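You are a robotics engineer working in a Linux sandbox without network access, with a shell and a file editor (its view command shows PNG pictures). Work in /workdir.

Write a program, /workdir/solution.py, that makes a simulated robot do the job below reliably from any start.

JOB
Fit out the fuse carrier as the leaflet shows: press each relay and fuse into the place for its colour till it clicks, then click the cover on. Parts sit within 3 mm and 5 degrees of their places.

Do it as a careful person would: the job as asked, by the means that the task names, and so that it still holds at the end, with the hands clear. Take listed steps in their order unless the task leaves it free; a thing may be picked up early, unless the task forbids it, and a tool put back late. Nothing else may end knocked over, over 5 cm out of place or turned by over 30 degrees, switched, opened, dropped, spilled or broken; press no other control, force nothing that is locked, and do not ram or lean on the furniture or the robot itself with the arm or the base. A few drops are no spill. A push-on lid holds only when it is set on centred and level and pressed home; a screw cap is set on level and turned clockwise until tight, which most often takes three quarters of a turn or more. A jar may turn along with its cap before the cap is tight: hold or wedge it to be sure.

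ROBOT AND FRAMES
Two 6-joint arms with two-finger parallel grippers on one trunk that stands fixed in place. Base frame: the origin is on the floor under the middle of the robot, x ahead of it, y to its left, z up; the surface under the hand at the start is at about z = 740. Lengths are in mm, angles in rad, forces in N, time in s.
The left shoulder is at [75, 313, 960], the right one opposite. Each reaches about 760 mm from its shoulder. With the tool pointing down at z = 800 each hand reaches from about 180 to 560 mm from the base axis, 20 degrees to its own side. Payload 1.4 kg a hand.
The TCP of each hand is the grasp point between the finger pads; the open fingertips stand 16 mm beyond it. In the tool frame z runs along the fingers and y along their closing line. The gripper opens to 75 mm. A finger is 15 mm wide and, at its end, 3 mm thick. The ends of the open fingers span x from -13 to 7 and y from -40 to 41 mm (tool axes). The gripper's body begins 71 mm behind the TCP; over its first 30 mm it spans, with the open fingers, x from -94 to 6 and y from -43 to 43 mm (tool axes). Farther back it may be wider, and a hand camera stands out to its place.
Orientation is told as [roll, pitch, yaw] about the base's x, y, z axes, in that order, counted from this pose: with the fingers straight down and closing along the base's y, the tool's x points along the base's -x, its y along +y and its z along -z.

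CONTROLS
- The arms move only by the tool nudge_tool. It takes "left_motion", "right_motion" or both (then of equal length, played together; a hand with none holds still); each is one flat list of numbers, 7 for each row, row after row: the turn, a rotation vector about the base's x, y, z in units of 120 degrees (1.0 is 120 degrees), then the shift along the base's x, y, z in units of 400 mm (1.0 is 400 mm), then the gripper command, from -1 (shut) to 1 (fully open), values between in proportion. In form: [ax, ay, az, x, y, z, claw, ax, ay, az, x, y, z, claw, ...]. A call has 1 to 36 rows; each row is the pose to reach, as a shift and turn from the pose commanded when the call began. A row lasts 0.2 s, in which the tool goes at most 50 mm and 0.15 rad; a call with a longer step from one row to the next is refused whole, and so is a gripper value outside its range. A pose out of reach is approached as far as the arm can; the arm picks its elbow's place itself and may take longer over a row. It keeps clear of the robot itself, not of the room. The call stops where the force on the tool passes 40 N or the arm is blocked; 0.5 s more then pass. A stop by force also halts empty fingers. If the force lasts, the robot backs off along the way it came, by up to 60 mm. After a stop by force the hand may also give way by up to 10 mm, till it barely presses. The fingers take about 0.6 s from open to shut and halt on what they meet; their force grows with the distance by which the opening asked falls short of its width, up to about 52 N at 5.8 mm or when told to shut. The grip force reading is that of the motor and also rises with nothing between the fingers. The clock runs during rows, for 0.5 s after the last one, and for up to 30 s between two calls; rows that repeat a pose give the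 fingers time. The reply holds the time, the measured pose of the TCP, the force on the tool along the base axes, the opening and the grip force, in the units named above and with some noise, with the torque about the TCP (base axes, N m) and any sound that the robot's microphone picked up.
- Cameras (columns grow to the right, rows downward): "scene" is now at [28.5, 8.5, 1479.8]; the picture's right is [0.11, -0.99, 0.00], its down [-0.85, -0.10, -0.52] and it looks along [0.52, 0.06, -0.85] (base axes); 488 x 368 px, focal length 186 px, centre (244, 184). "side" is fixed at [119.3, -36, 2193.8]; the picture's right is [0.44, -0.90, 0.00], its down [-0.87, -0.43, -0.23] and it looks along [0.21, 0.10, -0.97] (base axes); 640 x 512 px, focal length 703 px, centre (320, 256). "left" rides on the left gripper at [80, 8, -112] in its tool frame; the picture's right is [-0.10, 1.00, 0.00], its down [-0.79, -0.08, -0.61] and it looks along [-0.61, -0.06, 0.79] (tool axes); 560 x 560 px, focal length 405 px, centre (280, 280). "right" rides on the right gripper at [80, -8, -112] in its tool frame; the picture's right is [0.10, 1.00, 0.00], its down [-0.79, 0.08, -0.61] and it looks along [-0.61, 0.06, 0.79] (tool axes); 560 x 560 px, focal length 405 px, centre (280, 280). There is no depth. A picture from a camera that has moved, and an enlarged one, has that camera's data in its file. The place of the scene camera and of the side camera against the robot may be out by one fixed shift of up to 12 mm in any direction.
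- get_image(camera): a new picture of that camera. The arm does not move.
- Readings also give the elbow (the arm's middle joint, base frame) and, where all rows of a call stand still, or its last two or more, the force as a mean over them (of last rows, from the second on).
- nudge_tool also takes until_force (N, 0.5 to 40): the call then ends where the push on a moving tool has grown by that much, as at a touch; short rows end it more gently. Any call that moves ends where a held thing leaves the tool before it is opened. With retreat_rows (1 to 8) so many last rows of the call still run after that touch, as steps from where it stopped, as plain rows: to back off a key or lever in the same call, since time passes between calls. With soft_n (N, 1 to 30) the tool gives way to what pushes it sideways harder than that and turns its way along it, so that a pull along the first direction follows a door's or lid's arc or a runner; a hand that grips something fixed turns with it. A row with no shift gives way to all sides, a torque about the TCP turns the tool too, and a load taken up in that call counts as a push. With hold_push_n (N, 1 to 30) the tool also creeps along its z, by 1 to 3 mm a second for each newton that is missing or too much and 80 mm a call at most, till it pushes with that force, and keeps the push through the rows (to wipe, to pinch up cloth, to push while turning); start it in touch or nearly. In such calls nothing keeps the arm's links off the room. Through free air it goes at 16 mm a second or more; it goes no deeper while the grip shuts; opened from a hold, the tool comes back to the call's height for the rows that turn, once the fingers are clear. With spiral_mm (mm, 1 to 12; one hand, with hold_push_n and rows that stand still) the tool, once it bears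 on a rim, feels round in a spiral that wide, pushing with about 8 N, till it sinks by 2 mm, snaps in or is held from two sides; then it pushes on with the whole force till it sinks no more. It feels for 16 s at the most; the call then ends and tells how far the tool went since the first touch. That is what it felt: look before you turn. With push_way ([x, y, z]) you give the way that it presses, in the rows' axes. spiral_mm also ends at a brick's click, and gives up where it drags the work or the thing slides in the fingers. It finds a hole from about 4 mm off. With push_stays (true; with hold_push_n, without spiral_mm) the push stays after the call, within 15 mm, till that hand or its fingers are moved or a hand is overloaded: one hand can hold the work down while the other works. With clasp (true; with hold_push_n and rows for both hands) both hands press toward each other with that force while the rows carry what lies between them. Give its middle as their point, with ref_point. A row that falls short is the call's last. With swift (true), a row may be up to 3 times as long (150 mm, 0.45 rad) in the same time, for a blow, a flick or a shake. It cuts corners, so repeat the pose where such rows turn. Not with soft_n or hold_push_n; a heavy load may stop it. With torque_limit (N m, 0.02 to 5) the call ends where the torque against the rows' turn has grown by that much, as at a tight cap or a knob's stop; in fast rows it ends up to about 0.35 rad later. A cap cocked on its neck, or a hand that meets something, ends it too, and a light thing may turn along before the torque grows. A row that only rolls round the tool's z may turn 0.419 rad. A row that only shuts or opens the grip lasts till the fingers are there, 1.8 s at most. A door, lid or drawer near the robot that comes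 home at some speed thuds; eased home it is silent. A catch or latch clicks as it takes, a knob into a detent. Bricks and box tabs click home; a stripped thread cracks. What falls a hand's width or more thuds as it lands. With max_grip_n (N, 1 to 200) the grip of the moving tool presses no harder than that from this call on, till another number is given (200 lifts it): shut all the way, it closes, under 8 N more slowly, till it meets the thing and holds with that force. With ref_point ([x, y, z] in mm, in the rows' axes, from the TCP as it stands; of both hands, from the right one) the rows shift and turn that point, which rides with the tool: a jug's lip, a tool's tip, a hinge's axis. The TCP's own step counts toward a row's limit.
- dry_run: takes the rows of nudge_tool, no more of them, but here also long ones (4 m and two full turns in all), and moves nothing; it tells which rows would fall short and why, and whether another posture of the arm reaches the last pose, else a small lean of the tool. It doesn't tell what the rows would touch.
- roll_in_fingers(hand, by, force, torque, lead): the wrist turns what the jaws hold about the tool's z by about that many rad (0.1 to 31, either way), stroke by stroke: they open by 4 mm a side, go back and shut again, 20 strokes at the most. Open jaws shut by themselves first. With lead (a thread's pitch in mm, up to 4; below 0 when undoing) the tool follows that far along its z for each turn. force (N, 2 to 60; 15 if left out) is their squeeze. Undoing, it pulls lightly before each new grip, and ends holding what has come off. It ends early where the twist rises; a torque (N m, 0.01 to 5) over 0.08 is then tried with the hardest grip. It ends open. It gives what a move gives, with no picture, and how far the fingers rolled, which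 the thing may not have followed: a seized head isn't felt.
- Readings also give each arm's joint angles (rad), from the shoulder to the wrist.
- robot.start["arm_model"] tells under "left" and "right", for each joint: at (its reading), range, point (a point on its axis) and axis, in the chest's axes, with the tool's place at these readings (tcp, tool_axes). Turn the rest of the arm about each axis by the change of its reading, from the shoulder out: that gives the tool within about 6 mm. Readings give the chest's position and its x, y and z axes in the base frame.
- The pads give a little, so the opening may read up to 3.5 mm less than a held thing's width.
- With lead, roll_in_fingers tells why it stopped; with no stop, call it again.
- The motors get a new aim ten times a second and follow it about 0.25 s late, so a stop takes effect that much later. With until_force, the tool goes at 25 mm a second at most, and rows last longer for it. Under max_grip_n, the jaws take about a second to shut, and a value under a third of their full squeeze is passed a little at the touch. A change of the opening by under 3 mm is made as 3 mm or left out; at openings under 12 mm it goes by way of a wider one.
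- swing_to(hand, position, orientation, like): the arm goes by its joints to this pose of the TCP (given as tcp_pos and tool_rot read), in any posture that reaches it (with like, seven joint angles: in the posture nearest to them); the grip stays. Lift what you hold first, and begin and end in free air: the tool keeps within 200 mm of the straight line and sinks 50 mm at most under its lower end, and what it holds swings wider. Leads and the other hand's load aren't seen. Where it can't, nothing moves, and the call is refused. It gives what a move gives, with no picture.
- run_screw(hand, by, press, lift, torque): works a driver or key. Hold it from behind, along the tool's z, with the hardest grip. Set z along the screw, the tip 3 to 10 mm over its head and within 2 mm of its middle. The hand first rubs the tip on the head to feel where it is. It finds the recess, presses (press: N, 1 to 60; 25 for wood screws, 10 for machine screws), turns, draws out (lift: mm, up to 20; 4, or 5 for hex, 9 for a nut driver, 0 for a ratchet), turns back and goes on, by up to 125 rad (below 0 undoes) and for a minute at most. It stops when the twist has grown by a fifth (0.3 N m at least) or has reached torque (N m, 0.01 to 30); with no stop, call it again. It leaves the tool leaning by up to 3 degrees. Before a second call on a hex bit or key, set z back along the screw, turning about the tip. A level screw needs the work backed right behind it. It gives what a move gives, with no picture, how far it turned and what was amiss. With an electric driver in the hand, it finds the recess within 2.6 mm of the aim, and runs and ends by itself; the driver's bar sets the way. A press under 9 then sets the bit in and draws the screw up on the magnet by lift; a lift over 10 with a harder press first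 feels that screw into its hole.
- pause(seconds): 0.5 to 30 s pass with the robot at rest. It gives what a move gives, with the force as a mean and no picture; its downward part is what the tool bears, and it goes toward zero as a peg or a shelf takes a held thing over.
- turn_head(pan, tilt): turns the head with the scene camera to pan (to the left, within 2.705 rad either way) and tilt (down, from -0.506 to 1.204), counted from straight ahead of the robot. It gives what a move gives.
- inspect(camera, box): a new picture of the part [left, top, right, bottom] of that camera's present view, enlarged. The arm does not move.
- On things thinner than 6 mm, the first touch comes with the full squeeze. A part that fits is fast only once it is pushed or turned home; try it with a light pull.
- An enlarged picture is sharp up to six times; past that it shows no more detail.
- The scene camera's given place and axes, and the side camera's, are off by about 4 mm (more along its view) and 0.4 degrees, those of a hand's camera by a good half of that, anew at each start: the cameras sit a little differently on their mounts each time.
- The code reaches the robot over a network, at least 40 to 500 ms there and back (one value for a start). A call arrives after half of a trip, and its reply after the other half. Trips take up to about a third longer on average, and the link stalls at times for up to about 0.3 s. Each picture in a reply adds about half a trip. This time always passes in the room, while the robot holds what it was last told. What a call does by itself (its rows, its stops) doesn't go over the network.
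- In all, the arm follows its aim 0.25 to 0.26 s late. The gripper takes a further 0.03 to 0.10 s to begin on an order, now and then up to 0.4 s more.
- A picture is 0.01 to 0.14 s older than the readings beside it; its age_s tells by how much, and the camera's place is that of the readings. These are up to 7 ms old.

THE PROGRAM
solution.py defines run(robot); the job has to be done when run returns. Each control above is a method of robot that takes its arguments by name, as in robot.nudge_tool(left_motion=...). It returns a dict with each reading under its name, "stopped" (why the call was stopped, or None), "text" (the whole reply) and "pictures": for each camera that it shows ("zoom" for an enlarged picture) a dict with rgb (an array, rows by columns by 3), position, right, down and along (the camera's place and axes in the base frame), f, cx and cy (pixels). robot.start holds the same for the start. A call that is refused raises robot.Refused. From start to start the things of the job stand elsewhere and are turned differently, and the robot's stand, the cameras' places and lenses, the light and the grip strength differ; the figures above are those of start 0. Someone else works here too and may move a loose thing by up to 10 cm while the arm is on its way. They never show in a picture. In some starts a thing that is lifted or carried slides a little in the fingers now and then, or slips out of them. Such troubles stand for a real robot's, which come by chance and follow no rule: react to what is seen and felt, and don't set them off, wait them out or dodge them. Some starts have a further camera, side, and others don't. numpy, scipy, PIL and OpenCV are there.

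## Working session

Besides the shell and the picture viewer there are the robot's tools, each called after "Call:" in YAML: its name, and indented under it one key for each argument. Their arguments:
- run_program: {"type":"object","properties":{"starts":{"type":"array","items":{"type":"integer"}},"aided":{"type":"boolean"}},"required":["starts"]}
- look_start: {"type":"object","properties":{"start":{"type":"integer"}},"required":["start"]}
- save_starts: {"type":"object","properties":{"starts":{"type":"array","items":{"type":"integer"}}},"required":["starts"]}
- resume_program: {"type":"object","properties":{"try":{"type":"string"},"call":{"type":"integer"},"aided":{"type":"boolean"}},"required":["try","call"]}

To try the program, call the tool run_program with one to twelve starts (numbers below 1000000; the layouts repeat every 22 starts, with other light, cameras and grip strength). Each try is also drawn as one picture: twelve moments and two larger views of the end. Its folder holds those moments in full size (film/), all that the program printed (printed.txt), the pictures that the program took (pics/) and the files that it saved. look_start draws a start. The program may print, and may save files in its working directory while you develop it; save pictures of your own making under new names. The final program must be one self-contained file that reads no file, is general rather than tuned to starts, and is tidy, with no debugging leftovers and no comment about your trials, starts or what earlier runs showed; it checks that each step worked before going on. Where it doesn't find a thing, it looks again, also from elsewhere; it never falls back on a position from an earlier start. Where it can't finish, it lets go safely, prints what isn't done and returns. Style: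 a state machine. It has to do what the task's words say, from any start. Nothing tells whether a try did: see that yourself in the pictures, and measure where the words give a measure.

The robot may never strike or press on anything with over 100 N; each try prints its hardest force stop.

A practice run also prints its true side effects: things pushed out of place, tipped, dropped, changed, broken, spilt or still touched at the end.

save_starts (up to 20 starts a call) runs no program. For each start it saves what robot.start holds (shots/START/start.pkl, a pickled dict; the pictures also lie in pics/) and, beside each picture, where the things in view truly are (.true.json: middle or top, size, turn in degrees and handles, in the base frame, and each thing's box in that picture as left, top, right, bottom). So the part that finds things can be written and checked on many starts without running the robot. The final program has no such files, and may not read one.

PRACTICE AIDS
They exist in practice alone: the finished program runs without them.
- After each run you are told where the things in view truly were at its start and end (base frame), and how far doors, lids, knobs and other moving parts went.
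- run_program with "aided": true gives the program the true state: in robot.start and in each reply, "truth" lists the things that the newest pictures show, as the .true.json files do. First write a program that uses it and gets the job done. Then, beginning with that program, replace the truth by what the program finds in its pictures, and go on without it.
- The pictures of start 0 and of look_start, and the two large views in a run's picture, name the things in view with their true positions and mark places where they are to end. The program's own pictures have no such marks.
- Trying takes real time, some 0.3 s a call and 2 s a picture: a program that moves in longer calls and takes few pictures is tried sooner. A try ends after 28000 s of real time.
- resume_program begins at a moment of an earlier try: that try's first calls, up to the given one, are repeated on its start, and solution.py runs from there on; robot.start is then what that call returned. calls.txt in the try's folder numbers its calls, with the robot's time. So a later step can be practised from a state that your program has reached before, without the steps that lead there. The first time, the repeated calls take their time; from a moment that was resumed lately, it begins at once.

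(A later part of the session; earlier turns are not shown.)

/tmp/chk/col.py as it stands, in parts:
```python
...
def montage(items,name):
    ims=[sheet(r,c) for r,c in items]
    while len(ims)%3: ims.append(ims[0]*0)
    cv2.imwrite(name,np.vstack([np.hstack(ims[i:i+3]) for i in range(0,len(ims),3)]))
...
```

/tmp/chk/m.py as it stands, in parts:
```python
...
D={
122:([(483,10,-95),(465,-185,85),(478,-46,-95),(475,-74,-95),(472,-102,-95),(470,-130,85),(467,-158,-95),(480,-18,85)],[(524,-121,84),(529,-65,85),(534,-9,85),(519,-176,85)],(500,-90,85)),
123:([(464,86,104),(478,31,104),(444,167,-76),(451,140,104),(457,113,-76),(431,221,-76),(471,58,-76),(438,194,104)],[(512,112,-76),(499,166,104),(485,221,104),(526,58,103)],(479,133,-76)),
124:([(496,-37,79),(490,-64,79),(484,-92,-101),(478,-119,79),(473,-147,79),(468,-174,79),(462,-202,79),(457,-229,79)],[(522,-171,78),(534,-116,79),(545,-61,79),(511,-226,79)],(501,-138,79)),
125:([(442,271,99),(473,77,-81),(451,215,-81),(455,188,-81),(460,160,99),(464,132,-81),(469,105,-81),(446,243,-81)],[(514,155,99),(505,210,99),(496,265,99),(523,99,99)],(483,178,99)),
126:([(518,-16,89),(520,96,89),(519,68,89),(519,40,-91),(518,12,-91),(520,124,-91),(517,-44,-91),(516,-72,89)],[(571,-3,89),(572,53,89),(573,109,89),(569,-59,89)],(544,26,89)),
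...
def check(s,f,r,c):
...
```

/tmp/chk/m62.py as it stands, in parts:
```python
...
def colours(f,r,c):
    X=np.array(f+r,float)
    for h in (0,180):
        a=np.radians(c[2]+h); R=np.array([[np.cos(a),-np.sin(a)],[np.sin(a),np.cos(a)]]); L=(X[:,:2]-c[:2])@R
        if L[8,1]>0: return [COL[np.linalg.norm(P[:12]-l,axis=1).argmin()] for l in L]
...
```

View /workdir/v/colours_067.png

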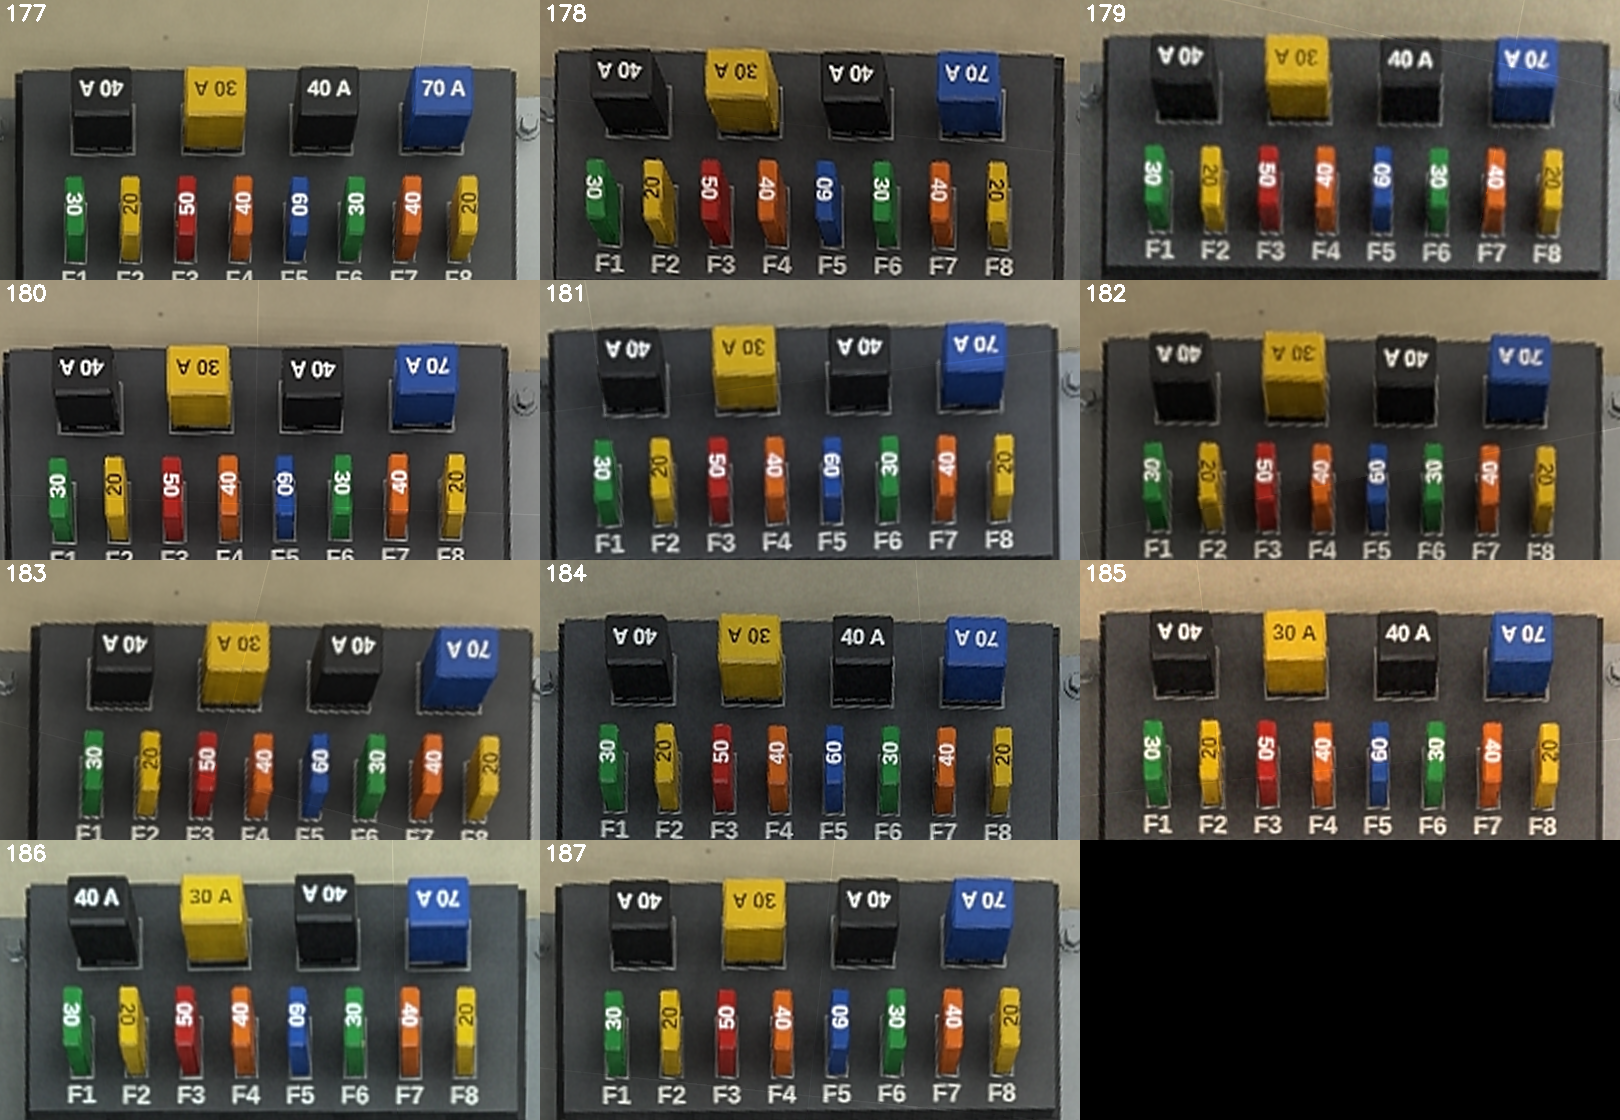

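Call:
run_program:
  starts: [188,189,190,191,192,193,194,195,196,197,198]

```text
start 188: the program ran to its end; ended at 1718 s after 1111 calls; force stops 1, the hardest at 40 N; side effects: none; picture: runs/068_start188/film.png
truly, at the start (base frame, mm): blade fuse middle [345.0, 168.0, 744.0], turned 1.0 degrees; blade fuse middle [327.0, 2.0, 744.0], turned 106.0 degrees; blade fuse middle [344.0, 88.0, 744.0], turned -56.0 degrees; blade fuse middle [389.0, -151.0, 744.0], turned 21.0 degrees; blade fuse middle [483.0, 339.0, 744.0], turned 36.0 degrees; blade fuse middle [582.0, 166.0, 744.0], turned -87.0 degrees; blade fuse middle [682.0, 315.0, 744.0], turned -73.0 degrees; blade fuse middle [396.0, 35.0, 744.0], turned -4.0 degrees; relay middle [549.0, -269.0, 752.0], turned 86.0 degrees; relay middle [441.0, -250.0, 756.0], turned -18.0 degrees; relay middle [607.0, -263.0, 752.0], turned -97.0 degrees; relay middle [507.0, -298.0, 752.0], turned 113.0 degrees; fuse cover middle [647.0, -456.0, 773.0], turned 16.0 degrees; relay rack middle [413.0, -384.0, 750.0], turned -95.0 degrees; fuse rack middle [499.0, 181.0, 750.0], turned -95.0 degrees
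truly, at the end (base frame, mm): blade fuse middle [482.0, 10.0, 785.0], turned 85.0 degrees; blade fuse middle [465.0, -185.0, 785.0], turned 85.0 degrees; blade fuse middle [478.0, -46.0, 785.0], turned 85.0 degrees; blade fuse middle [475.0, -74.0, 785.0], turned 85.0 degrees; blade fuse middle [473.0, -102.0, 785.0], turned 85.0 degrees; blade fuse middle [470.0, -130.0, 785.0], turned 85.0 degrees; blade fuse middle [468.0, -158.0, 785.0], turned -95.0 degrees; blade fuse middle [480.0, -18.0, 785.0], turned -95.0 degrees; relay middle [524.0, -121.0, 789.0], turned 85.0 degrees; relay middle [529.0, -65.0, 789.0], turned 85.0 degrees; relay middle [534.0, -9.0, 789.0], turned -95.0 degrees; relay middle [519.0, -176.0, 788.0], turned 85.0 degrees; fuse cover middle [500.0, -90.0, 806.0], turned 85.0 degrees; relay rack middle [413.0, -384.0, 750.0], turned -95.0 degrees
Done: all relays and fuses and the cover are home.
Setbacks on the way: K3: the part isn't in its place.

start 189: the program ran to its end; ended at 1409 s after 1017 calls; force stops 0; side effects: none; picture: runs/068_start189/film.png
truly, at the start (base frame, mm): blade fuse middle [224.0, 414.0, 744.0], turned 117.0 degrees; blade fuse middle [588.0, 303.0, 744.0], turned -70.0 degrees; blade fuse middle [581.0, 246.0, 744.0], turned 21.0 degrees; blade fuse middle [291.0, 248.0, 744.0], turned -110.0 degrees; blade fuse middle [377.0, 521.0, 744.0], turned 79.0 degrees; blade fuse middle [505.0, 358.0, 744.0], turned -113.0 degrees; blade fuse middle [244.0, 190.0, 744.0], turned 75.0 degrees; blade fuse middle [328.0, 53.0, 744.0], turned -89.0 degrees; relay middle [563.0, -177.0, 752.0], turned -88.0 degrees; relay middle [595.0, -261.0, 752.0], turned 172.0 degrees; relay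 middle [379.0, -224.0, 752.0], turned -35.0 degrees; relay middle [589.0, 174.0, 752.0], turned -123.0 degrees; fuse cover middle [708.0, -108.0, 773.0], turned -68.0 degrees; fuse rack middle [390.0, 389.0, 750.0], turned -76.0 degrees; relay rack middle [493.0, -173.0, 750.0], turned -76.0 degrees; leaflet middle [740.0, 297.0, 873.0], turned -80.0 degrees
truly, at the end (base frame, mm): blade fuse middle [464.0, 86.0, 785.0], turned -76.0 degrees; blade fuse middle [478.0, 31.0, 785.0], turned 104.0 degrees; blade fuse middle [444.0, 167.0, 785.0], turned -76.0 degrees; blade fuse middle [451.0, 140.0, 785.0], turned 104.0 degrees; blade fuse middle [458.0, 113.0, 785.0], turned -76.0 degrees; blade fuse middle [430.0, 221.0, 785.0], turned -76.0 degrees; blade fuse middle [471.0, 58.0, 785.0], turned 104.0 degrees; blade fuse middle [438.0, 194.0, 785.0], turned -76.0 degrees; relay middle [512.0, 112.0, 789.0], turned 104.0 degrees; relay middle [499.0, 166.0, 789.0], turned 104.0 degrees; relay middle [485.0, 221.0, 789.0], turned 104.0 degrees; relay middle [526.0, 58.0, 789.0], turned 104.0 degrees; fuse cover middle [479.0, 133.0, 806.0], turned -76.0 degrees; fuse rack middle [390.0, 389.0, 750.0], turned -76.0 degrees
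Done: all relays and fuses and the cover are home.
Setbacks on the way: F6: the arm can't go there.

start 190: the program ran to its end; ended at 1951 s after 1176 calls; force stops 0; side effects: none; picture: runs/068_start190/film.png
truly, at the start (base frame, mm): blade fuse middle [554.0, 31.0, 744.0], turned -145.0 degrees; blade fuse middle [338.0, 9.0, 744.0], turned -41.0 degrees; blade fuse middle [610.0, -202.0, 744.0], turned 40.0 degrees; blade fuse middle [319.0, -117.0, 744.0], turned -154.0 degrees; blade fuse middle [677.0, 52.0, 744.0], turned -36.0 degrees; blade fuse middle [608.0, -24.0, 748.0], turned -11.0 degrees; blade fuse middle [426.0, 176.0, 744.0], turned 134.0 degrees; blade fuse middle [368.0, 86.0, 744.0], turned -78.0 degrees; relay middle [670.0, -389.0, 752.0], turned 174.0 degrees; relay middle [307.0, -401.0, 752.0], turned -6.0 degrees; relay middle [623.0, -537.0, 752.0], turned 61.0 degrees; relay middle [300.0, -205.0, 752.0], turned -15.0 degrees; fuse cover middle [489.0, -456.0, 773.0], turned -98.0 degrees; relay rack middle [383.0, -420.0, 750.0], turned -101.0 degrees; fuse rack middle [531.0, 136.0, 750.0], turned -101.0 degrees
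truly, at the end (base frame, mm): blade fuse middle [496.0, -37.0, 785.0], turned 79.0 degrees; blade fuse middle [457.0, -229.0, 785.0], turned 79.0 degrees; blade fuse middle [485.0, -92.0, 785.0], turned 79.0 degrees; blade fuse middle [479.0, -119.0, 785.0], turned 79.0 degrees; blade fuse middle [473.0, -147.0, 785.0], turned 79.0 degrees; blade fuse middle [468.0, -174.0, 785.0], turned 79.0 degrees; blade fuse middle [462.0, -202.0, 785.0], turned 79.0 degrees; blade fuse middle [490.0, -64.0, 785.0], turned -101.0 degrees; relay middle [522.0, -171.0, 789.0], turned 78.0 degrees; relay middle [533.0, -116.0, 789.0], turned 78.0 degrees; relay middle [545.0, -61.0, 789.0], turned 78.0 degrees; relay middle [511.0, -226.0, 789.0], turned 79.0 degrees; fuse cover middle [501.0, -138.0, 806.0], turned 79.0 degrees; relay rack middle [383.0, -420.0, 750.0], turned -101.0 degrees
Done: all relays and fuses and the cover are home.

start 191: the program ran to its end; ended at 1880 s after 1238 calls; force stops 0; side effects: none; picture: runs/068_start191/film.png
truly, at the start (base frame, mm): blade fuse middle [299.0, 386.0, 744.0], turned -118.0 degrees; blade fuse middle [484.0, 339.0, 750.0], turned 99.0 degrees; blade fuse middle [309.0, 167.0, 744.0], turned -141.0 degrees; blade fuse middle [551.0, 374.0, 744.0], turned -145.0 degrees; blade fuse middle [332.0, 560.0, 744.0], turned 90.0 degrees; blade fuse middle [393.0, 334.0, 748.0], turned 99.0 degrees; blade fuse middle [545.0, 438.0, 744.0], turned -114.0 degrees; blade fuse middle [565.0, 279.0, 744.0], turned -11.0 degrees; relay middle [611.0, 129.0, 752.0], turned 46.0 degrees; relay middle [309.0, 104.0, 752.0], turned 65.0 degrees; relay middle [302.0, -105.0, 752.0], turned -75.0 degrees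; relay middle [382.0, -17.0, 752.0], turned 36.0 degrees; fuse cover middle [687.0, -144.0, 773.0], turned 54.0 degrees; fuse rack middle [415.0, 440.0, 750.0], turned -81.0 degrees; relay rack middle [472.0, -128.0, 750.0], turned -81.0 degrees
truly, at the end (base frame, mm): blade fuse middle [441.0, 271.0, 785.0], turned 99.0 degrees; blade fuse middle [473.0, 77.0, 785.0], turned -81.0 degrees; blade fuse middle [450.0, 215.0, 785.0], turned -81.0 degrees; blade fuse middle [469.0, 105.0, 785.0], turned 99.0 degrees; blade fuse middle [459.0, 160.0, 785.0], turned 99.0 degrees; blade fuse middle [464.0, 132.0, 785.0], turned -81.0 degrees; blade fuse middle [455.0, 188.0, 785.0], turned -81.0 degrees; blade fuse middle [446.0, 243.0, 785.0], turned 99.0 degrees; relay middle [496.0, 265.0, 789.0], turned 100.0 degrees; relay middle [505.0, 210.0, 789.0], turned 100.0 degrees; relay middle [514.0, 155.0, 789.0], turned -81.0 degrees; relay middle [523.0, 99.0, 789.0], turned 100.0 degrees; fuse cover middle [483.0, 178.0, 806.0], turned 99.0 degrees; fuse rack middle [415.0, 440.0, 750.0], turned -81.0 degrees
Done: all relays and fuses and the cover are home.
Setbacks on the way: F5: the part doesn't go in; F5: the part isn't in its place.

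start 192: the program ran to its end; ended at 1860 s after 1090 calls; force stops 0; side effects: none; picture: runs/068_start192/film.png
truly, at the start (base frame, mm): blade fuse middle [666.0, 364.0, 744.0], turned -20.0 degrees; blade fuse middle [367.0, 202.0, 744.0], turned -162.0 degrees; blade fuse middle [453.0, 49.0, 744.0], turned -127.0 degrees; blade fuse middle [384.0, -41.0, 744.0], turned -176.0 degrees; blade fuse middle [633.0, -43.0, 747.0], turned -1.0 degrees; blade fuse middle [334.0, 61.0, 744.0], turned -25.0 degrees; blade fuse middle [522.0, 187.0, 749.0], turned 89.0 degrees; blade fuse middle [674.0, 39.0, 744.0], turned -129.0 degrees; relay middle [579.0, -388.0, 758.0], turned 2.0 degrees; relay middle [406.0, -114.0, 752.0], turned -144.0 degrees; relay middle [403.0, -334.0, 752.0], turned -72.0 degrees; relay middle [425.0, 151.0, 752.0], turned -173.0 degrees; fuse cover middle [760.0, -352.0, 773.0], turned 74.0 degrees; fuse rack middle [525.0, 296.0, 750.0], turned -91.0 degrees; relay rack middle [553.0, -268.0, 750.0], turned -59.0 degrees
truly, at the end (base frame, mm): blade fuse middle [517.0, -16.0, 785.0], turned -91.0 degrees; blade fuse middle [520.0, 96.0, 785.0], turned -91.0 degrees; blade fuse middle [519.0, 68.0, 785.0], turned 89.0 degrees; blade fuse middle [519.0, 40.0, 785.0], turned 89.0 degrees; blade fuse middle [518.0, 12.0, 785.0], turned -91.0 degrees; blade fuse middle [520.0, 124.0, 785.0], turned -91.0 degrees; blade fuse middle [517.0, -44.0, 785.0], turned -91.0 degrees; blade fuse middle [516.0, -72.0, 785.0], turned -91.0 degrees; relay middle [571.0, -3.0, 789.0], turned 89.0 degrees; relay middle [572.0, 53.0, 789.0], turned 88.0 degrees; relay middle [573.0, 109.0, 789.0], turned -91.0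 degrees; relay middle [569.0, -59.0, 789.0], turned 89.0 degrees; fuse cover middle [544.0, 26.0, 806.0], turned 89.0 degrees
Done: all relays and fuses and the cover are home.

start 193: the program ran to its end; ended at 1985 s after 1197 calls; force stops 0; side effects: none; picture: runs/068_start193/film.png
truly, at the start (base frame, mm): blade fuse middle [512.0, 273.0, 744.0], turned 91.0 degrees; blade fuse middle [546.0, 32.0, 750.0], turned -120.0 degrees; blade fuse middle [381.0, -93.0, 744.0], turned 73.0 degrees; blade fuse middle [403.0, 8.0, 744.0], turned -132.0 degrees; blade fuse middle [305.0, 59.0, 744.0], turned 72.0 degrees; blade fuse middle [656.0, 19.0, 744.0], turned 176.0 degrees; blade fuse middle [353.0, 38.0, 744.0], turned 79.0 degrees; blade fuse middle [628.0, -45.0, 744.0], turned -71.0 degrees; relay middle [541.0, -209.0, 755.0], turned 177.0 degrees; relay middle [256.0, -264.0, 752.0], turned -132.0 degrees; relay middle [325.0, -554.0, 752.0], turned 32.0 degrees; relay middle [331.0, -177.0, 752.0], turned -60.0 degrees; fuse cover middle [497.0, -493.0, 773.0], turned 72.0 degrees; relay rack middle [351.0, -388.0, 750.0], turned -102.0 degrees; fuse rack middle [506.0, 161.0, 750.0], turned -102.0 degrees; leaflet middle [784.0, -129.0, 873.0], turned -107.0 degrees
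truly, at the end (base frame, mm): blade fuse middle [469.0, -7.0, 785.0], turned 78.0 degrees; blade fuse middle [463.0, -34.0, 785.0], turned 78.0 degrees; blade fuse middle [457.0, -61.0, 785.0], turned 78.0 degrees; blade fuse middle [433.0, -171.0, 785.0], turned 78.0 degrees; blade fuse middle [445.0, -116.0, 785.0], turned -102.0 degrees; blade fuse middle [439.0, -144.0, 785.0], turned 78.0 degrees; blade fuse middle [451.0, -89.0, 785.0], turned 78.0 degrees; blade fuse middle [428.0, -198.0, 785.0], turned 78.0 degrees; relay middle [517.0, -31.0, 789.0], turned -102.0 degrees; relay middle [506.0, -86.0, 789.0], turned 77.0 degrees; relay middle [494.0, -141.0, 789.0], turned 78.0 degrees; relay middle [482.0, -196.0, 789.0], turned 77.0 degrees; fuse cover middle [473.0, -108.0, 806.0], turned -102.0 degrees; relay rack middle [351.0, -388.0, 750.0], turned -102.0 degrees
Done: all relays and fuses and the cover are home.

start 194: the program ran to its end; ended at 2009 s after 1081 calls; force stops 0; side effects: none; picture: runs/068_start194/film.png
truly, at the start (base frame, mm): blade fuse middle [340.0, 30.0, 744.0], turned -117.0 degrees; blade fuse middle [563.0, 288.0, 744.0], turned 162.0 degrees; blade fuse middle [616.0, 203.0, 744.0], turned -139.0 degrees; blade fuse middle [424.0, 35.0, 748.0], turned -179.0 degrees; blade fuse middle [463.0, 161.0, 744.0], turned 25.0 degrees; blade fuse middle [592.0, 364.0, 744.0], turned -127.0 degrees; blade fuse middle [331.0, 247.0, 744.0], turned -136.0 degrees; blade fuse middle [637.0, 58.0, 744.0], turned -120.0 degrees; relay middle [345.0, -41.0, 752.0], turned 84.0 degrees; relay middle [372.0, -412.0, 752.0], turned -7.0 degrees; relay middle [351.0, -217.0, 752.0], turned 57.0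 degrees; relay middle [352.0, 90.0, 752.0], turned 73.0 degrees; fuse cover middle [680.0, -366.0, 773.0], turned 104.0 degrees; relay rack middle [452.0, -313.0, 750.0], turned -89.0 degrees; fuse rack middle [475.0, 258.0, 750.0], turned -89.0 degrees
truly, at the end (base frame, mm): blade fuse middle [477.0, 86.0, 785.0], turned 91.0 degrees; blade fuse middle [482.0, -110.0, 785.0], turned -89.0 degrees; blade fuse middle [479.0, 30.0, 785.0], turned 91.0 degrees; blade fuse middle [481.0, -82.0, 785.0], turned -89.0 degrees; blade fuse middle [480.0, -26.0, 785.0], turned 91.0 degrees; blade fuse middle [481.0, -54.0, 785.0], turned -89.0 degrees; blade fuse middle [479.0, 2.0, 785.0], turned 91.0 degrees; blade fuse middle [478.0, 58.0, 785.0], turned 91.0 degrees; relay middle [533.0, -39.0, 789.0], turned -89.0 degrees; relay middle [532.0, 17.0, 789.0], turned 91.0 degrees; relay middle [531.0, 73.0, 789.0], turned -89.0 degrees; relay middle [534.0, -95.0, 789.0], turned 92.0 degrees; fuse cover middle [505.0, -12.0, 806.0], turned 91.0 degrees; relay rack middle [452.0, -313.0, 750.0], turned -89.0 degrees
Done: all relays and fuses and the cover are home.
Setbacks on the way: K2: the thing isn't where it was; K2: stopped in row 10 (right hand): the held thing left the tool; the commanded pose is now the measured one; K2: the part isn't in its place.

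start 195: the program ran to its end; ended at 2033 s after 1066 calls; force stops 0; side effects: none; picture: runs/068_start195/film.png
truly, at the start (base frame, mm): blade fuse middle [256.0, 165.0, 744.0], turned -134.0 degrees; blade fuse middle [252.0, 341.0, 744.0], turned -142.0 degrees; blade fuse middle [616.0, 218.0, 744.0], turned 11.0 degrees; blade fuse middle [529.0, 297.0, 750.0], turned 34.0 degrees; blade fuse middle [593.0, 307.0, 744.0], turned -24.0 degrees; blade fuse middle [587.0, 443.0, 744.0], turned -126.0 degrees; blade fuse middle [321.0, 307.0, 744.0], turned 114.0 degrees; blade fuse middle [474.0, 565.0, 744.0], turned -47.0 degrees; relay middle [322.0, 184.0, 752.0], turned 29.0 degrees; relay middle [344.0, -299.0, 752.0], turned 98.0 degrees; relay middle [248.0, -134.0, 752.0], turned 128.0 degrees; relay middle [437.0, -335.0, 752.0], turned 156.0 degrees; fuse cover middle [690.0, -245.0, 773.0], turned -173.0 degrees; relay rack middle [455.0, -165.0, 750.0], turned -84.0 degrees; fuse rack middle [426.0, 406.0, 750.0], turned -84.0 degrees
truly, at the end (base frame, mm): blade fuse middle [460.0, 95.0, 785.0], turned -84.0 degrees; blade fuse middle [466.0, 40.0, 785.0], turned 96.0 degrees; blade fuse middle [450.0, 179.0, 785.0], turned -84.0 degrees; blade fuse middle [463.0, 68.0, 785.0], turned -84.0 degrees; blade fuse middle [457.0, 123.0, 785.0], turned -84.0 degrees; blade fuse middle [444.0, 235.0, 785.0], turned -84.0 degrees; blade fuse middle [453.0, 151.0, 785.0], turned 96.0 degrees; blade fuse middle [447.0, 207.0, 785.0], turned -84.0 degrees; relay middle [498.0, 227.0, 789.0], turned -84.0 degrees; relay middle [505.0, 171.0, 789.0], turned 96.0 degrees; relay middle [510.0, 115.0, 789.0], turned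 96.0 degrees; relay middle [517.0, 60.0, 789.0], turned 97.0 degrees; fuse cover middle [481.0, 140.0, 806.0], turned -83.0 degrees; fuse rack middle [426.0, 406.0, 750.0], turned -84.0 degrees
Done: all relays and fuses and the cover are home.
Setbacks on the way: K2: the part has slid in the fingers; F4: the part doesn't go in; F4: the part isn't in its place.

start 196: the program ran to its end; ended at 1621 s after 1106 calls; force stops 0; side effects: none; picture: runs/068_start196/film.png
truly, at the start (base frame, mm): blade fuse middle [572.0, 214.0, 750.0], turned 10.0 degrees; blade fuse middle [632.0, 157.0, 744.0], turned -53.0 degrees; blade fuse middle [327.0, 36.0, 744.0], turned -165.0 degrees; blade fuse middle [280.0, 266.0, 744.0], turned 130.0 degrees; blade fuse middle [609.0, 300.0, 744.0], turned 91.0 degrees; blade fuse middle [392.0, -40.0, 744.0], turned 58.0 degrees; blade fuse middle [576.0, 282.0, 744.0], turned 170.0 degrees; blade fuse middle [578.0, 371.0, 744.0], turned 58.0 degrees; relay middle [613.0, -396.0, 752.0], turned 37.0 degrees; relay middle [651.0, 25.0, 752.0], turned -73.0 degrees; relay middle [342.0, -362.0, 752.0], turned 89.0 degrees; relay middle [367.0, -197.0, 752.0], turned -82.0 degrees; fuse cover middle [724.0, -266.0, 773.0], turned 101.0 degrees; fuse rack middle [454.0, 321.0, 750.0], turned -80.0 degrees; relay rack middle [523.0, -246.0, 750.0], turned -80.0 degrees
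truly, at the end (base frame, mm): blade fuse middle [510.0, 14.0, 785.0], turned -80.0 degrees; blade fuse middle [489.0, 124.0, 785.0], turned -80.0 degrees; blade fuse middle [494.0, 97.0, 785.0], turned 100.0 degrees; blade fuse middle [499.0, 69.0, 785.0], turned -80.0 degrees; blade fuse middle [505.0, 42.0, 785.0], turned 100.0 degrees; blade fuse middle [484.0, 152.0, 785.0], turned 100.0 degrees; blade fuse middle [515.0, -13.0, 785.0], turned -80.0 degrees; blade fuse middle [520.0, -41.0, 785.0], turned 100.0 degrees; relay middle [559.0, 38.0, 789.0], turned 101.0 degrees; relay middle [549.0, 93.0, 789.0], turned -79.0 degrees; relay middle [538.0, 148.0, 789.0], turned 101.0 degrees; relay middle [569.0, -17.0, 789.0], turned 100.0 degrees; fuse cover middle [527.0, 60.0, 806.0], turned 101.0 degrees; fuse rack middle [454.0, 321.0, 750.0], turned -80.0 degrees
Done: all relays and fuses and the cover are home.
Setbacks on the way: F5: the thing isn't where it was.

start 197: the program ran to its end; ended at 1549 s after 900 calls; force stops 0; side effects: none; picture: runs/068_start197/film.png
truly, at the start (base frame, mm): blade fuse middle [387.0, 204.0, 744.0], turned -6.0 degrees; blade fuse middle [664.0, 344.0, 744.0], turned -29.0 degrees; blade fuse middle [611.0, 364.0, 744.0], turned -81.0 degrees; blade fuse middle [463.0, 140.0, 744.0], turned -64.0 degrees; blade fuse middle [423.0, -10.0, 744.0], turned -145.0 degrees; blade fuse middle [344.0, -10.0, 744.0], turned 161.0 degrees; blade fuse middle [563.0, 131.0, 749.0], turned 82.0 degrees; blade fuse middle [508.0, 156.0, 744.0], turned -109.0 degrees; relay middle [393.0, -201.0, 752.0], turned -158.0 degrees; relay middle [329.0, -91.0, 752.0], turned -155.0 degrees; relay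 middle [219.0, -287.0, 752.0], turned 134.0 degrees; relay middle [396.0, -91.0, 752.0], turned -47.0 degrees; fuse cover middle [728.0, -408.0, 773.0], turned -79.0 degrees; relay rack middle [433.0, -315.0, 750.0], turned -99.0 degrees; fuse rack middle [553.0, 244.0, 750.0], turned -99.0 degrees
truly, at the end (base frame, mm): blade fuse middle [505.0, -64.0, 785.0], turned 81.0 degrees; blade fuse middle [497.0, -120.0, 785.0], turned -99.0 degrees; blade fuse middle [518.0, 19.0, 785.0], turned -99.0 degrees; blade fuse middle [501.0, -92.0, 785.0], turned 81.0 degrees; blade fuse middle [510.0, -37.0, 785.0], turned 81.0 degrees; blade fuse middle [526.0, 74.0, 785.0], turned -99.0 degrees; blade fuse middle [514.0, -9.0, 785.0], turned -99.0 degrees; blade fuse middle [522.0, 46.0, 785.0], turned -99.0 degrees; relay middle [560.0, -59.0, 789.0], turned 81.0 degrees; relay middle [568.0, -4.0, 790.0], turned -99.0 degrees; relay middle [576.0, 52.0, 789.0], turned 81.0 degrees; relay middle [551.0, -114.0, 789.0], turned 81.0 degrees; fuse cover middle [537.0, -27.0, 806.0], turned -99.0 degrees
Done: all relays and fuses and the cover are home.
Setbacks on the way: F4: the part has slid in the fingers.

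start 198: the program ran to its end; ended at 1637 s after 998 calls; force stops 0; side effects: none; picture: runs/068_start198/film.png
truly, at the start (base frame, mm): blade fuse middle [445.0, 295.0, 751.0], turned 104.0 degrees; blade fuse middle [477.0, 526.0, 744.0], turned 159.0 degrees; blade fuse middle [332.0, 5.0, 744.0], turned 164.0 degrees; blade fuse middle [349.0, 92.0, 744.0], turned -167.0 degrees; blade fuse middle [269.0, 159.0, 744.0], turned -129.0 degrees; blade fuse middle [545.0, 375.0, 744.0], turned -118.0 degrees; blade fuse middle [594.0, 163.0, 744.0], turned 179.0 degrees; blade fuse middle [502.0, 310.0, 750.0], turned 17.0 degrees; relay middle [464.0, -360.0, 752.0], turned 56.0 degrees; relay middle [549.0, -68.0, 752.0], turned 77.0 degrees; relay middle [381.0, -81.0, 752.0], turned -24.0 degrees; relay middle [617.0, 99.0, 752.0], turned 123.0 degrees; fuse cover middle [733.0, -187.0, 773.0], turned 15.0 degrees; fuse rack middle [380.0, 396.0, 750.0], turned -76.0 degrees; relay rack middle [487.0, -164.0, 750.0], turned -76.0 degrees
truly, at the end (base frame, mm): blade fuse middle [456.0, 94.0, 785.0], turned 104.0 degrees; blade fuse middle [429.0, 202.0, 785.0], turned 104.0 degrees; blade fuse middle [436.0, 175.0, 785.0], turned -76.0 degrees; blade fuse middle [463.0, 67.0, 785.0], turned -76.0 degrees; blade fuse middle [449.0, 121.0, 785.0], turned 104.0 degrees; blade fuse middle [421.0, 229.0, 785.0], turned -76.0 degrees; blade fuse middle [442.0, 148.0, 785.0], turned -76.0 degrees; blade fuse middle [470.0, 40.0, 785.0], turned -76.0 degrees; relay middle [504.0, 121.0, 789.0], turned -75.0 degrees; relay middle [490.0, 175.0, 789.0], turned -76.0 degrees; relay middle [476.0, 229.0, 789.0], turned 104.0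 degrees; relay middle [518.0, 66.0, 789.0], turned 104.0 degrees; fuse cover middle [471.0, 141.0, 806.0], turned 104.0 degrees; fuse rack middle [380.0, 396.0, 750.0], turned -76.0 degrees
Done: all relays and fuses and the cover are home.
Setbacks on the way: K4: the thing isn't where it was.
```

```bash
cd /tmp/chk && cat > m68.py <<'E'
from m import *
from m62 import colours
import col
N={
188:([(482,10,85),(465,-185,85),(478,-46,85),(475,-74,85),(473,-102,85),(470,-130,85),(468,-158,-95),(480,-18,-95)],[(524,-121,85),(529,-65,85),(534,-9,-95),(519,-176,85)],(500,-90,85)),
189:([(464,86,-76),(478,31,104),(444,167,-76),(451,140,104),(458,113,-76),(430,221,-76),(471,58,104),(438,194,-76)],[(512,112,104),(499,166,104),(485,221,104),(526,58,104)],(479,133,-76)),
190:([(496,-37,79),(457,-229,79),(485,-92,79),(479,-119,79),(473,-147,79),(468,-174,79),(462,-202,79),(490,-64,-101)],[(522,-171,78),(533,-116,78),(545,-61,78),(511,-226,79)],(501,-138,79)),
191:([(441,271,99),(473,77,-81),(450,215,-81),(469,105,99),(459,160,99),(464,132,-81),(455,188,-81),(446,243,99)],[(496,265,100),(505,210,100),(514,155,-81),(523,99,100)],(483,178,99)),
192:([(517,-16,-91),(520,96,-91),(519,68,89),(519,40,89),(518,12,-91),(520,124,-91),(517,-44,-91),(516,-72,-91)],[(571,-3,89),(572,53,88),(573,109,-91),(569,-59,89)],(544,26,89)),
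193:([(469,-7,78),(463,-34,78),(457,-61,78),(433,-171,78),(445,-116,-102),(439,-144,78),(451,-89,78),(428,-198,78)],[(517,-31,-102),(506,-86,77),(494,-141,78),(482,-196,77)],(473,-108,-102)),
194:([(477,86,91),(482,-110,-89),(479,30,91),(481,-82,-89),(480,-26,91),(481,-54,-89),(479,2,91),(478,58,91)],[(533,-39,-89),(532,17,91),(531,73,-89),(534,-95,92)],(505,-12,91)),
195:([(460,95,-84),(466,40,96),(450,179,-84),(463,68,-84),(457,123,-84),(444,235,-84),(453,151,96),(447,207,-84)],[(498,227,-84),(505,171,96),(510,115,96),(517,60,97)],(481,140,-83)),
196:([(510,14,-80),(489,124,-80),(494,97,100),(499,69,-80),(505,42,100),(484,152,100),(515,-13,-80),(520,-41,100)],[(559,38,101),(549,93,-79),(538,148,101),(569,-17,100)],(527,60,101)),
197:([(505,-64,81),(497,-120,-99),(518,19,-99),(501,-92,81),(510,-37,81),(526,74,-99),(514,-9,-99),(522,46,-99)],[(560,-59,81),(568,-4,-99),(576,52,81),(551,-114,81)],(537,-27,-99)),
198:([(456,94,104),(429,202,104),(436,175,-76),(463,67,-76),(449,121,104),(421,229,-76),(442,148,-76),(470,40,-76)],[(504,121,-75),(490,175,-76),(476,229,104),(518,66,104)],(471,141,104)),
}
for s,v in N.items():
    check(s,*v); print('    colours as in the checked run of this layout:',colours(*v)==colours(*D[s-66]))
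col.montage([(f'068_start{s}',v[2]) for s,v in N.items()],'/workdir/v/colours_068.png')
E
python m68.py; cd /workdir; head -5 runs/068_start197/calls.txt; grep -ci click runs/068_start19*/calls.txt; grep -n -i "click" solution.py | head -40
```

```text
188 worst offset 0.6 mm, worst turn 0.1 deg, distinct places 13
    colours as in the checked run of this layout: True
189 worst offset 0.9 mm, worst turn 0.0 deg, distinct places 13
    colours as in the checked run of this layout: True
190 worst offset 1.0 mm, worst turn 0.5 deg, distinct places 13
    colours as in the checked run of this layout: True
191 worst offset 0.6 mm, worst turn 0.7 deg, distinct places 13
    colours as in the checked run of this layout: True
192 worst offset 0.8 mm, worst turn 0.8 deg, distinct places 13
    colours as in the checked run of this layout: True
193 worst offset 0.9 mm, worst turn 0.9 deg, distinct places 13
    colours as in the checked run of this layout: True
194 worst offset 1.1 mm, worst turn 0.8 deg, distinct places 13
    colours as in the checked run of this layout: True
195 worst offset 0.8 mm, worst turn 0.5 deg, distinct places 13
    colours as in the checked run of this layout: True
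196 worst offset 1.0 mm, worst turn 0.7 deg, distinct places 13
    colours as in the checked run of this layout: True
197 worst offset 0.7 mm, worst turn 0.4 deg, distinct places 13
    colours as in the checked run of this layout: True
198 worst offset 0.8 mm, worst turn 0.6 deg, distinct places 13
    colours as in the checked run of this layout: True
1 2.9 s nudge_tool
2 3.9 s swing_to
3 6.9 s nudge_tool
4 7.8 s swing_to
5 9.2 s turn_head
runs/068_start190/calls.txt:0
runs/068_start191/calls.txt:0
runs/068_start192/calls.txt:0
runs/068_start193/calls.txt:0
runs/068_start194/calls.txt:0
runs/068_start195/calls.txt:0
runs/068_start196/calls.txt:0
runs/068_start197/calls.txt:0
runs/068_start198/calls.txt:0
1003:        self.clicks = 0
1017:        self.clicks += any(sound in reply["text"] for sound in ("click", "snap"))
1281:    clicked: bool = False
2308:        """Push straight down, harder each time, till the part clicks."""
2309:        clicks = self.rig.clicks
2312:            if self.rig.clicks > clicks or stopped or (arm.tool - tool)[2, 3] > 7:
2314:        self.socket.clicked |= self.rig.clicks > clicks
2607:            clicks = self.rig.clicks
2617:                socket.clicked = self.rig.clicks > clicks
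2618:                if socket.clicked or miss[2] < 0.58 * entry:
2626:        """Press the part home and let go; one that doesn't click, and may not be in its place, is lifted off again."""
2629:        if not socket.clicked and (seat := self.sight_seat(arm)) is not None:
2644:            if fit and (fit.fill > 0.4 if socket.clicked else fit.fill + fit.support > 1.15):
2646:                latched = (socket.clicked or socket.presses > 1) and not socket.doubted
2652:        socket.filled = bool(fits) and (socket.filled or socket.clicked) and socket.presses < 3
2655:            socket.clicked = False
```

View /workdir/v/colours_068.png

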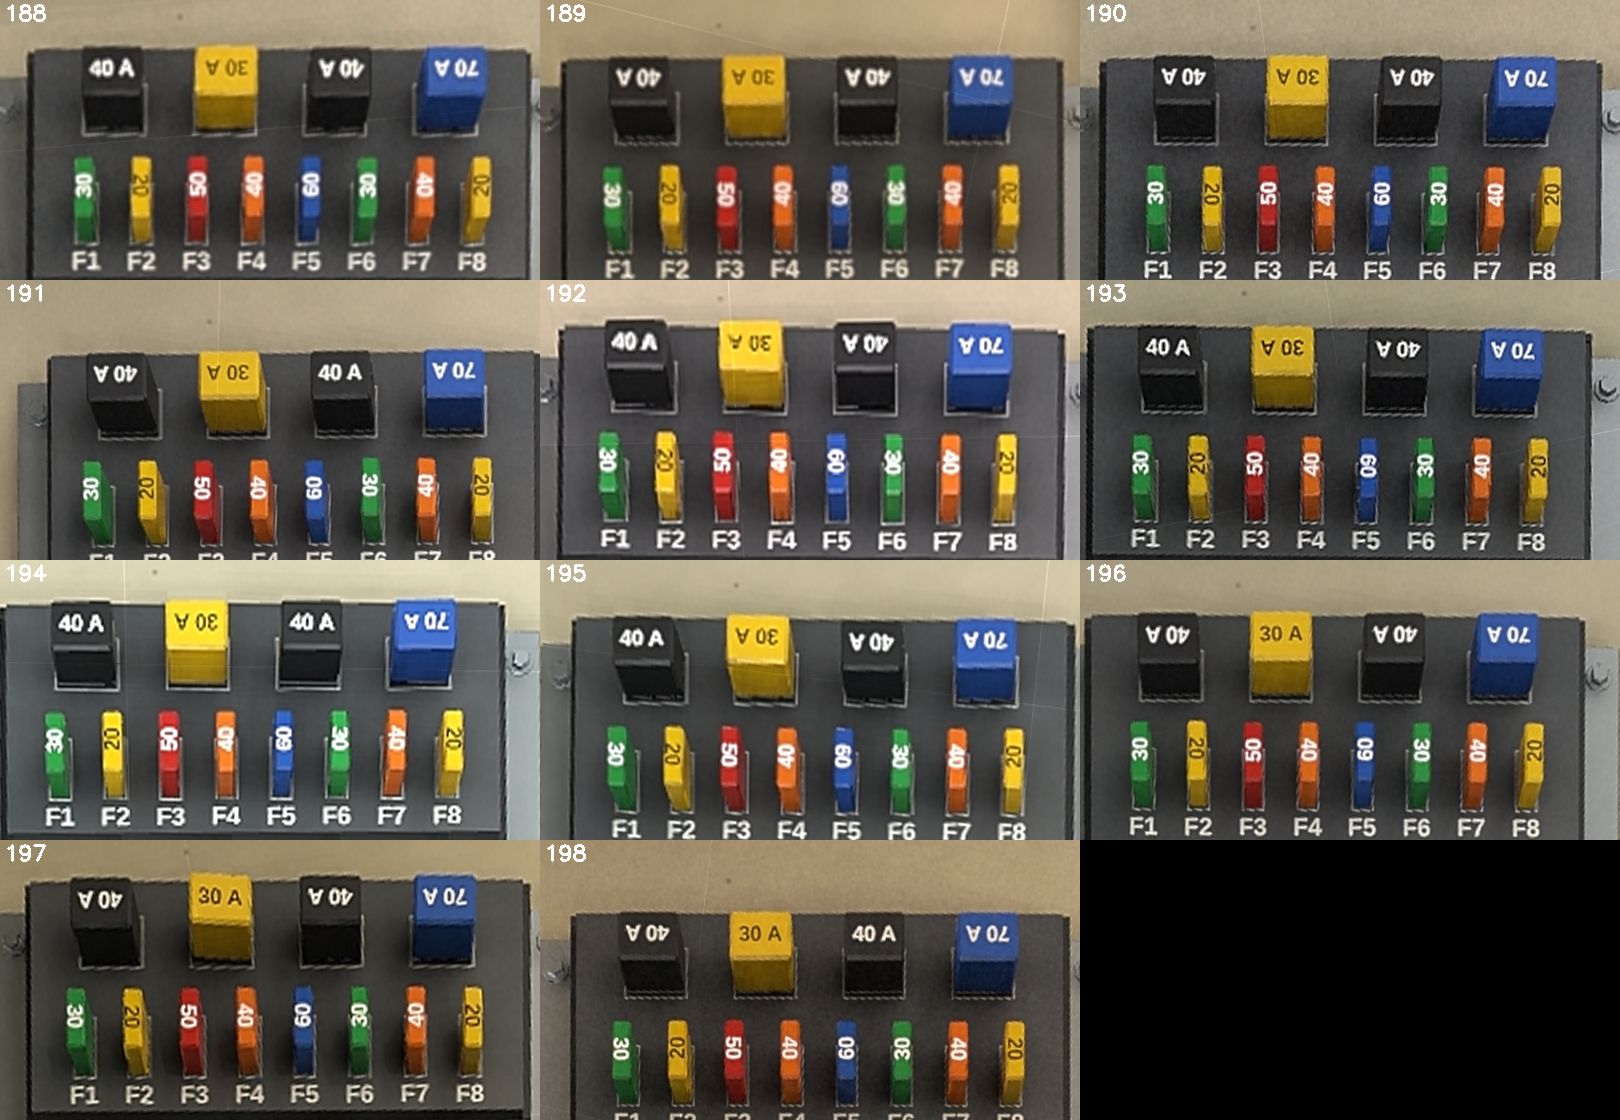

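```bash
cd /workdir; sed -n 995,1030p solution.py; sed -n 2295,2320p solution.py; sed -n 2575,2726p solution.py
```

```text
    """The robot's controls, in terms of joint paths and calibrated pictures."""

    def __init__(self, robot):
        self.robot = robot
        self.arms = [Arm(name, robot.start) for name in ("left", "right")]
        self.lenses = dict(robot.start["pictures"])
        self.balance = {camera: np.ones(3) for camera in self.lenses}
        self.head_error = np.eye(4)
        self.clicks = 0
        self.popped = False   # a seated part has been heard to come unlatched

    def other(self, arm):
        return self.arms[arm is self.arms[0]]

    def call(self, control, **arguments):
        try:
            reply = getattr(self.robot, control)(**arguments)
        except self.robot.Refused as refusal:
            raise Setback(f"{control} was refused: {refusal}") from refusal
        if "left_tcp_pos" in reply:
            for arm in self.arms:
                arm.read(reply)
        self.clicks += any(sound in reply["text"] for sound in ("click", "snap"))
        self.popped |= "pop" in reply["text"].partition("heard")[2]
        return reply

    # Pictures

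    def lens(self, camera, frame=None):
        """A camera's whole field of view, as it stands or at a given pose, without a new picture."""
        picture = self.lenses[camera]
        if frame is None:
            arm = next((a for a in self.arms if a.name == camera), None)
            frame = arm.tool @ arm.mount if arm else camera_pose(picture) @ self.head_error
        return View(camera, picture["rgb"], picture["f"], np.array([picture["cx"], picture["cy"]]) - 0.5, frame)


    def settle(self, arm, tool, tolerance, axis, tries=4):
        """Glide to a pose till the tool is within a tolerance of it, across an axis; gives a lead to go on with."""
        lead = np.zeros(3)
        for attempt in range(tries):
            self.glide(arm, shift(lead) @ tool)
            miss = place(arm.tool, FINGERTIP) - place(tool, FINGERTIP)
            if length(np.cross(miss, axis)) < tolerance and abs(miss @ axis) < 2.5 * tolerance:
                break
            lead -= 0.5 * np.clip(miss, -3, 3) * (attempt > 0)
        return 0.6 * lead

    def push_home(self, arm, tool, point):
        """Push straight down, harder each time, till the part clicks."""
        clicks = self.rig.clicks
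        for force in PUSHES:
            stopped = self.rig.push(arm, tool, point, force)
            if self.rig.clicks > clicks or stopped or (arm.tool - tool)[2, 3] > 7:
                break
        self.socket.clicked |= self.rig.clicks > clicks

    # The states

    def find_carrier(self):
        rig = self.rig
        self.park(*rig.arms)
        self.park(self.rig.other(arm))
        self.travel(arm, arm.joints_for(raised(frame @ inverse(arm.hold), STANDOFF)))
        self.glide(arm, raised(frame @ inverse(arm.hold), 10))
        self.glide(arm, raised(frame @ inverse(arm.hold), -3), pace=3.0)
        thing.frame, thing.setbacks = frame, 0
        self.let_go(arm, 6.0)
        self.scene.things.append(thing)
        self.glide(arm, backed(arm.tool))
        if self.socket.landings:   # something may stand in its place
            return State.CHECK
        return State.APPROACH if self.scene.due(self.socket) else State.CHOOSE

    def set_in(self):
        """Bring the part over its place by sight and lower it till its blades or rim are in."""
        arm, socket = self.holder, self.socket
        entry, hover = socket.depth(socket.seat), 9 if socket.shape is COVER else 4
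        self.park(self.rig.other(arm))
        tool = self.scene.carrier @ self.reach.frame @ inverse(arm.hold)
        self.travel(arm, arm.joints_for(raised(tool, entry + 28 + 2 * hover)))
        bias = np.zeros(3)
        for _ in range(6):
            for height in (6, 40, 80):
                self.glide(arm, raised(tool, entry + hover + height))
                if (seat := self.sight_seat(arm)) is not None:
                    break
            else:
                raise Setback("the hand's camera doesn't make out the carrier")
            sight = turn(2, heading(seat[:3, 3] - (arm.tool @ arm.mount)[:3, 3]))
            self.seen = shift(place(sight, PROBES[socket.landings % len(PROBES)])) @ seat
            socket.landings += 1
            tool = self.seen @ inverse(arm.hold)
            lead = (self.settle(arm, raised(tool, entry + hover), 1.0, EZ, 3) - bias) * (1, 1, 0)
            clicks = self.rig.clicks
            self.glide(arm, raised(shift(lead) @ tool, entry - 2.5), pace=1.5)
            miss = (arm.tool @ arm.hold - self.seen)[:3, 3]
            bias = np.clip(bias + 0.3 * miss, -1.2, 1.2)
            for force, least in ((6.0, -3.0), (10.0, 0.2 * entry)):
                if length(miss[:2]) > 2.5 or entry - miss[2] < least:
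                    break
                if stopped := self.rig.push(arm, raised(tool, 0.4 * entry), self.seen[:3, 3], force):
                    raise Setback(stopped)
                miss = (arm.tool @ arm.hold - self.seen)[:3, 3]
                socket.clicked = self.rig.clicks > clicks
                if socket.clicked or miss[2] < 0.58 * entry:
                    return State.PRESS
        self.note("the part doesn't go in")
        arm.troubles.append(arm.joints)
        self.glide(arm, raised(tool, entry + STANDOFF))
        return State.PUT_DOWN

    def press(self):
        """Press the part home and let go; one that doesn't click, and may not be in its place, is lifted off again."""
        arm, socket = self.holder, self.socket
        self.push_home(arm, self.seen @ inverse(arm.hold), self.seen[:3, 3])
        if not socket.clicked and (seat := self.sight_seat(arm)) is not None:
            depth = socket.depth(socket.seat @ inverse(seat) @ arm.tool @ arm.hold)
            if depth < 2 or (socket.shape is COVER and socket.landings < len(PROBES)):
                raise Setback("the part has caught beside its place")
        self.let_go(arm, 4.0)
        socket.filled, socket.doubted, socket.presses, socket.shades = True, False, 0, None
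        self.glide(arm, backed(arm.tool))
        return State.CHECK

    def check(self):
        """See how the part sits in its place: with the hand's camera and, if that leaves a doubt, with the head's."""
        socket, scene, fits = self.socket, self.scene, []
        near = [arm for arm in self.rig.arms if length((arm.tool - scene.carrier @ socket.seat)[:3, 3]) < 150]
        for arm in near * (socket.shape is not COVER) + [None]:
            fit = self.sight_socket(socket, arm)
            if fit and (fit.fill > 0.4 if socket.clicked else fit.fill + fit.support > 1.15):
                fits.append(fit)
                latched = (socket.clicked or socket.presses > 1) and not socket.doubted
                if latched and socket.holds(inverse(scene.carrier) @ fit.frame):
                    socket.filled = socket.home = True
                    for each in self.rig.arms:
                        each.troubles.clear()
                    return State.REVIEW if sum(not s.home for s in scene.sockets) == 1 else State.CHOOSE
        socket.filled = bool(fits) and (socket.filled or socket.clicked) and socket.presses < 3
        if not fits or (socket.shape is COVER and not socket.filled):
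            self.note("the part isn't in its place")
            socket.clicked = False
            return State.CHOOSE
        self.seen = max(fits, key=lambda fit: fit.support).frame
        if socket.filled:
            return State.PRESS_AGAIN
        self.thing = Thing(socket.shape, socket.colour, self.seen)
        scene.things.append(self.thing)
        return State.APPROACH

    def review(self):
        """Before the cover goes on, see that all the parts are still home."""
        for socket in self.scene.sockets[:-1]:
            fit = self.sight_socket(socket)
            if fit.fill < 0.3 or (socket.presses < 2 and not socket.holds(inverse(self.scene.carrier) @ fit.frame)):
                self.socket, self.seen, socket.home = socket, fit.frame, False
                return State.PRESS_AGAIN if fit.fill > 0.4 else State.CHECK
        return State.CHOOSE

    def press_again(self):
        """Press a part that stands in its place, but not home, with the shut fingertips."""
        socket = self.socket
        socket.presses, socket.doubted = socket.presses + 1, False
        thing = Thing(socket.shape, socket.colour, self.seen)
        obstacles = self.scene.obstacles(socket)
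        self.reach = reach = self.planner.touch(thing, [self.seen], obstacles, thing.top_spots()[:1], PUSHES[0])
        if reach is None:
            raise Setback("the part's top is out of reach")
        arm, tool = reach.arm, self.seen @ reach.grip
        self.park(self.rig.other(arm))
        arm.opening = 0.0
        self.travel(arm, arm.joints_for(raised(tool, STANDOFF)))
        self.settle(arm, raised(tool, 9), 1.0, EZ)
        self.glide(arm, raised(tool, -2), pace=2.0)
        self.push_home(arm, tool, thing.middle)
        self.glide(arm, raised(tool, 20))
        self.rig.set_opening(arm, 50.0)
        return State.CHECK

    def recover(self):
        """After a setback: get the hands clear, and go on from what is then found."""
        if self.thing:
            self.thing.setbacks += 1
        if not self.calibrated:
            return State.FIND_CARRIER
        for arm in self.rig.arms:
            if arm.part and (self.rig.other(arm).part or arm.width < arm.spread - 5):
                self.let_go(arm)
            arm.troubles.append(arm.joints)
            obstacles = self.scene.obstacles() + ([] if arm.part else self.rig.other(arm).solids())
            if self.planner.room(arm, arm.joints, arm.width, obstacles, load_skin(arm)) < (10 if arm.part else 25):
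                back, inward = -arm.tool[:3, 2], unit((arm.base - arm.tool[:3, 3]) * (1, 1, 0))
                if not arm.part:
                    self.rig.set_opening(arm, min(max(arm.opening, arm.width + 8), FULL_OPENING))
                for way in (EZ if arm.part else back, unit(back + EZ), unit(back + inward)):
                    if self.step_aside(arm, STANDOFF * way):
                        break
        if self.holder:
            return State.DECIDE if self.thing.setbacks % 3 else State.PUT_DOWN
        if self.failed_state in (State.SEARCH, State.SET_IN, State.PRESS, State.PRESS_AGAIN):
            return State.CHECK   # the part may stand in its place
        return State.CHOOSE if self.scene.sockets else State.READ_LEAFLET

    def finish(self):
        """Lay down what is still held, and take the hands away."""
        if self.holder:
            self.put_down()
        self.park(*self.rig.arms)
        return State.END


def run(robot):
    Job(robot).run()
```

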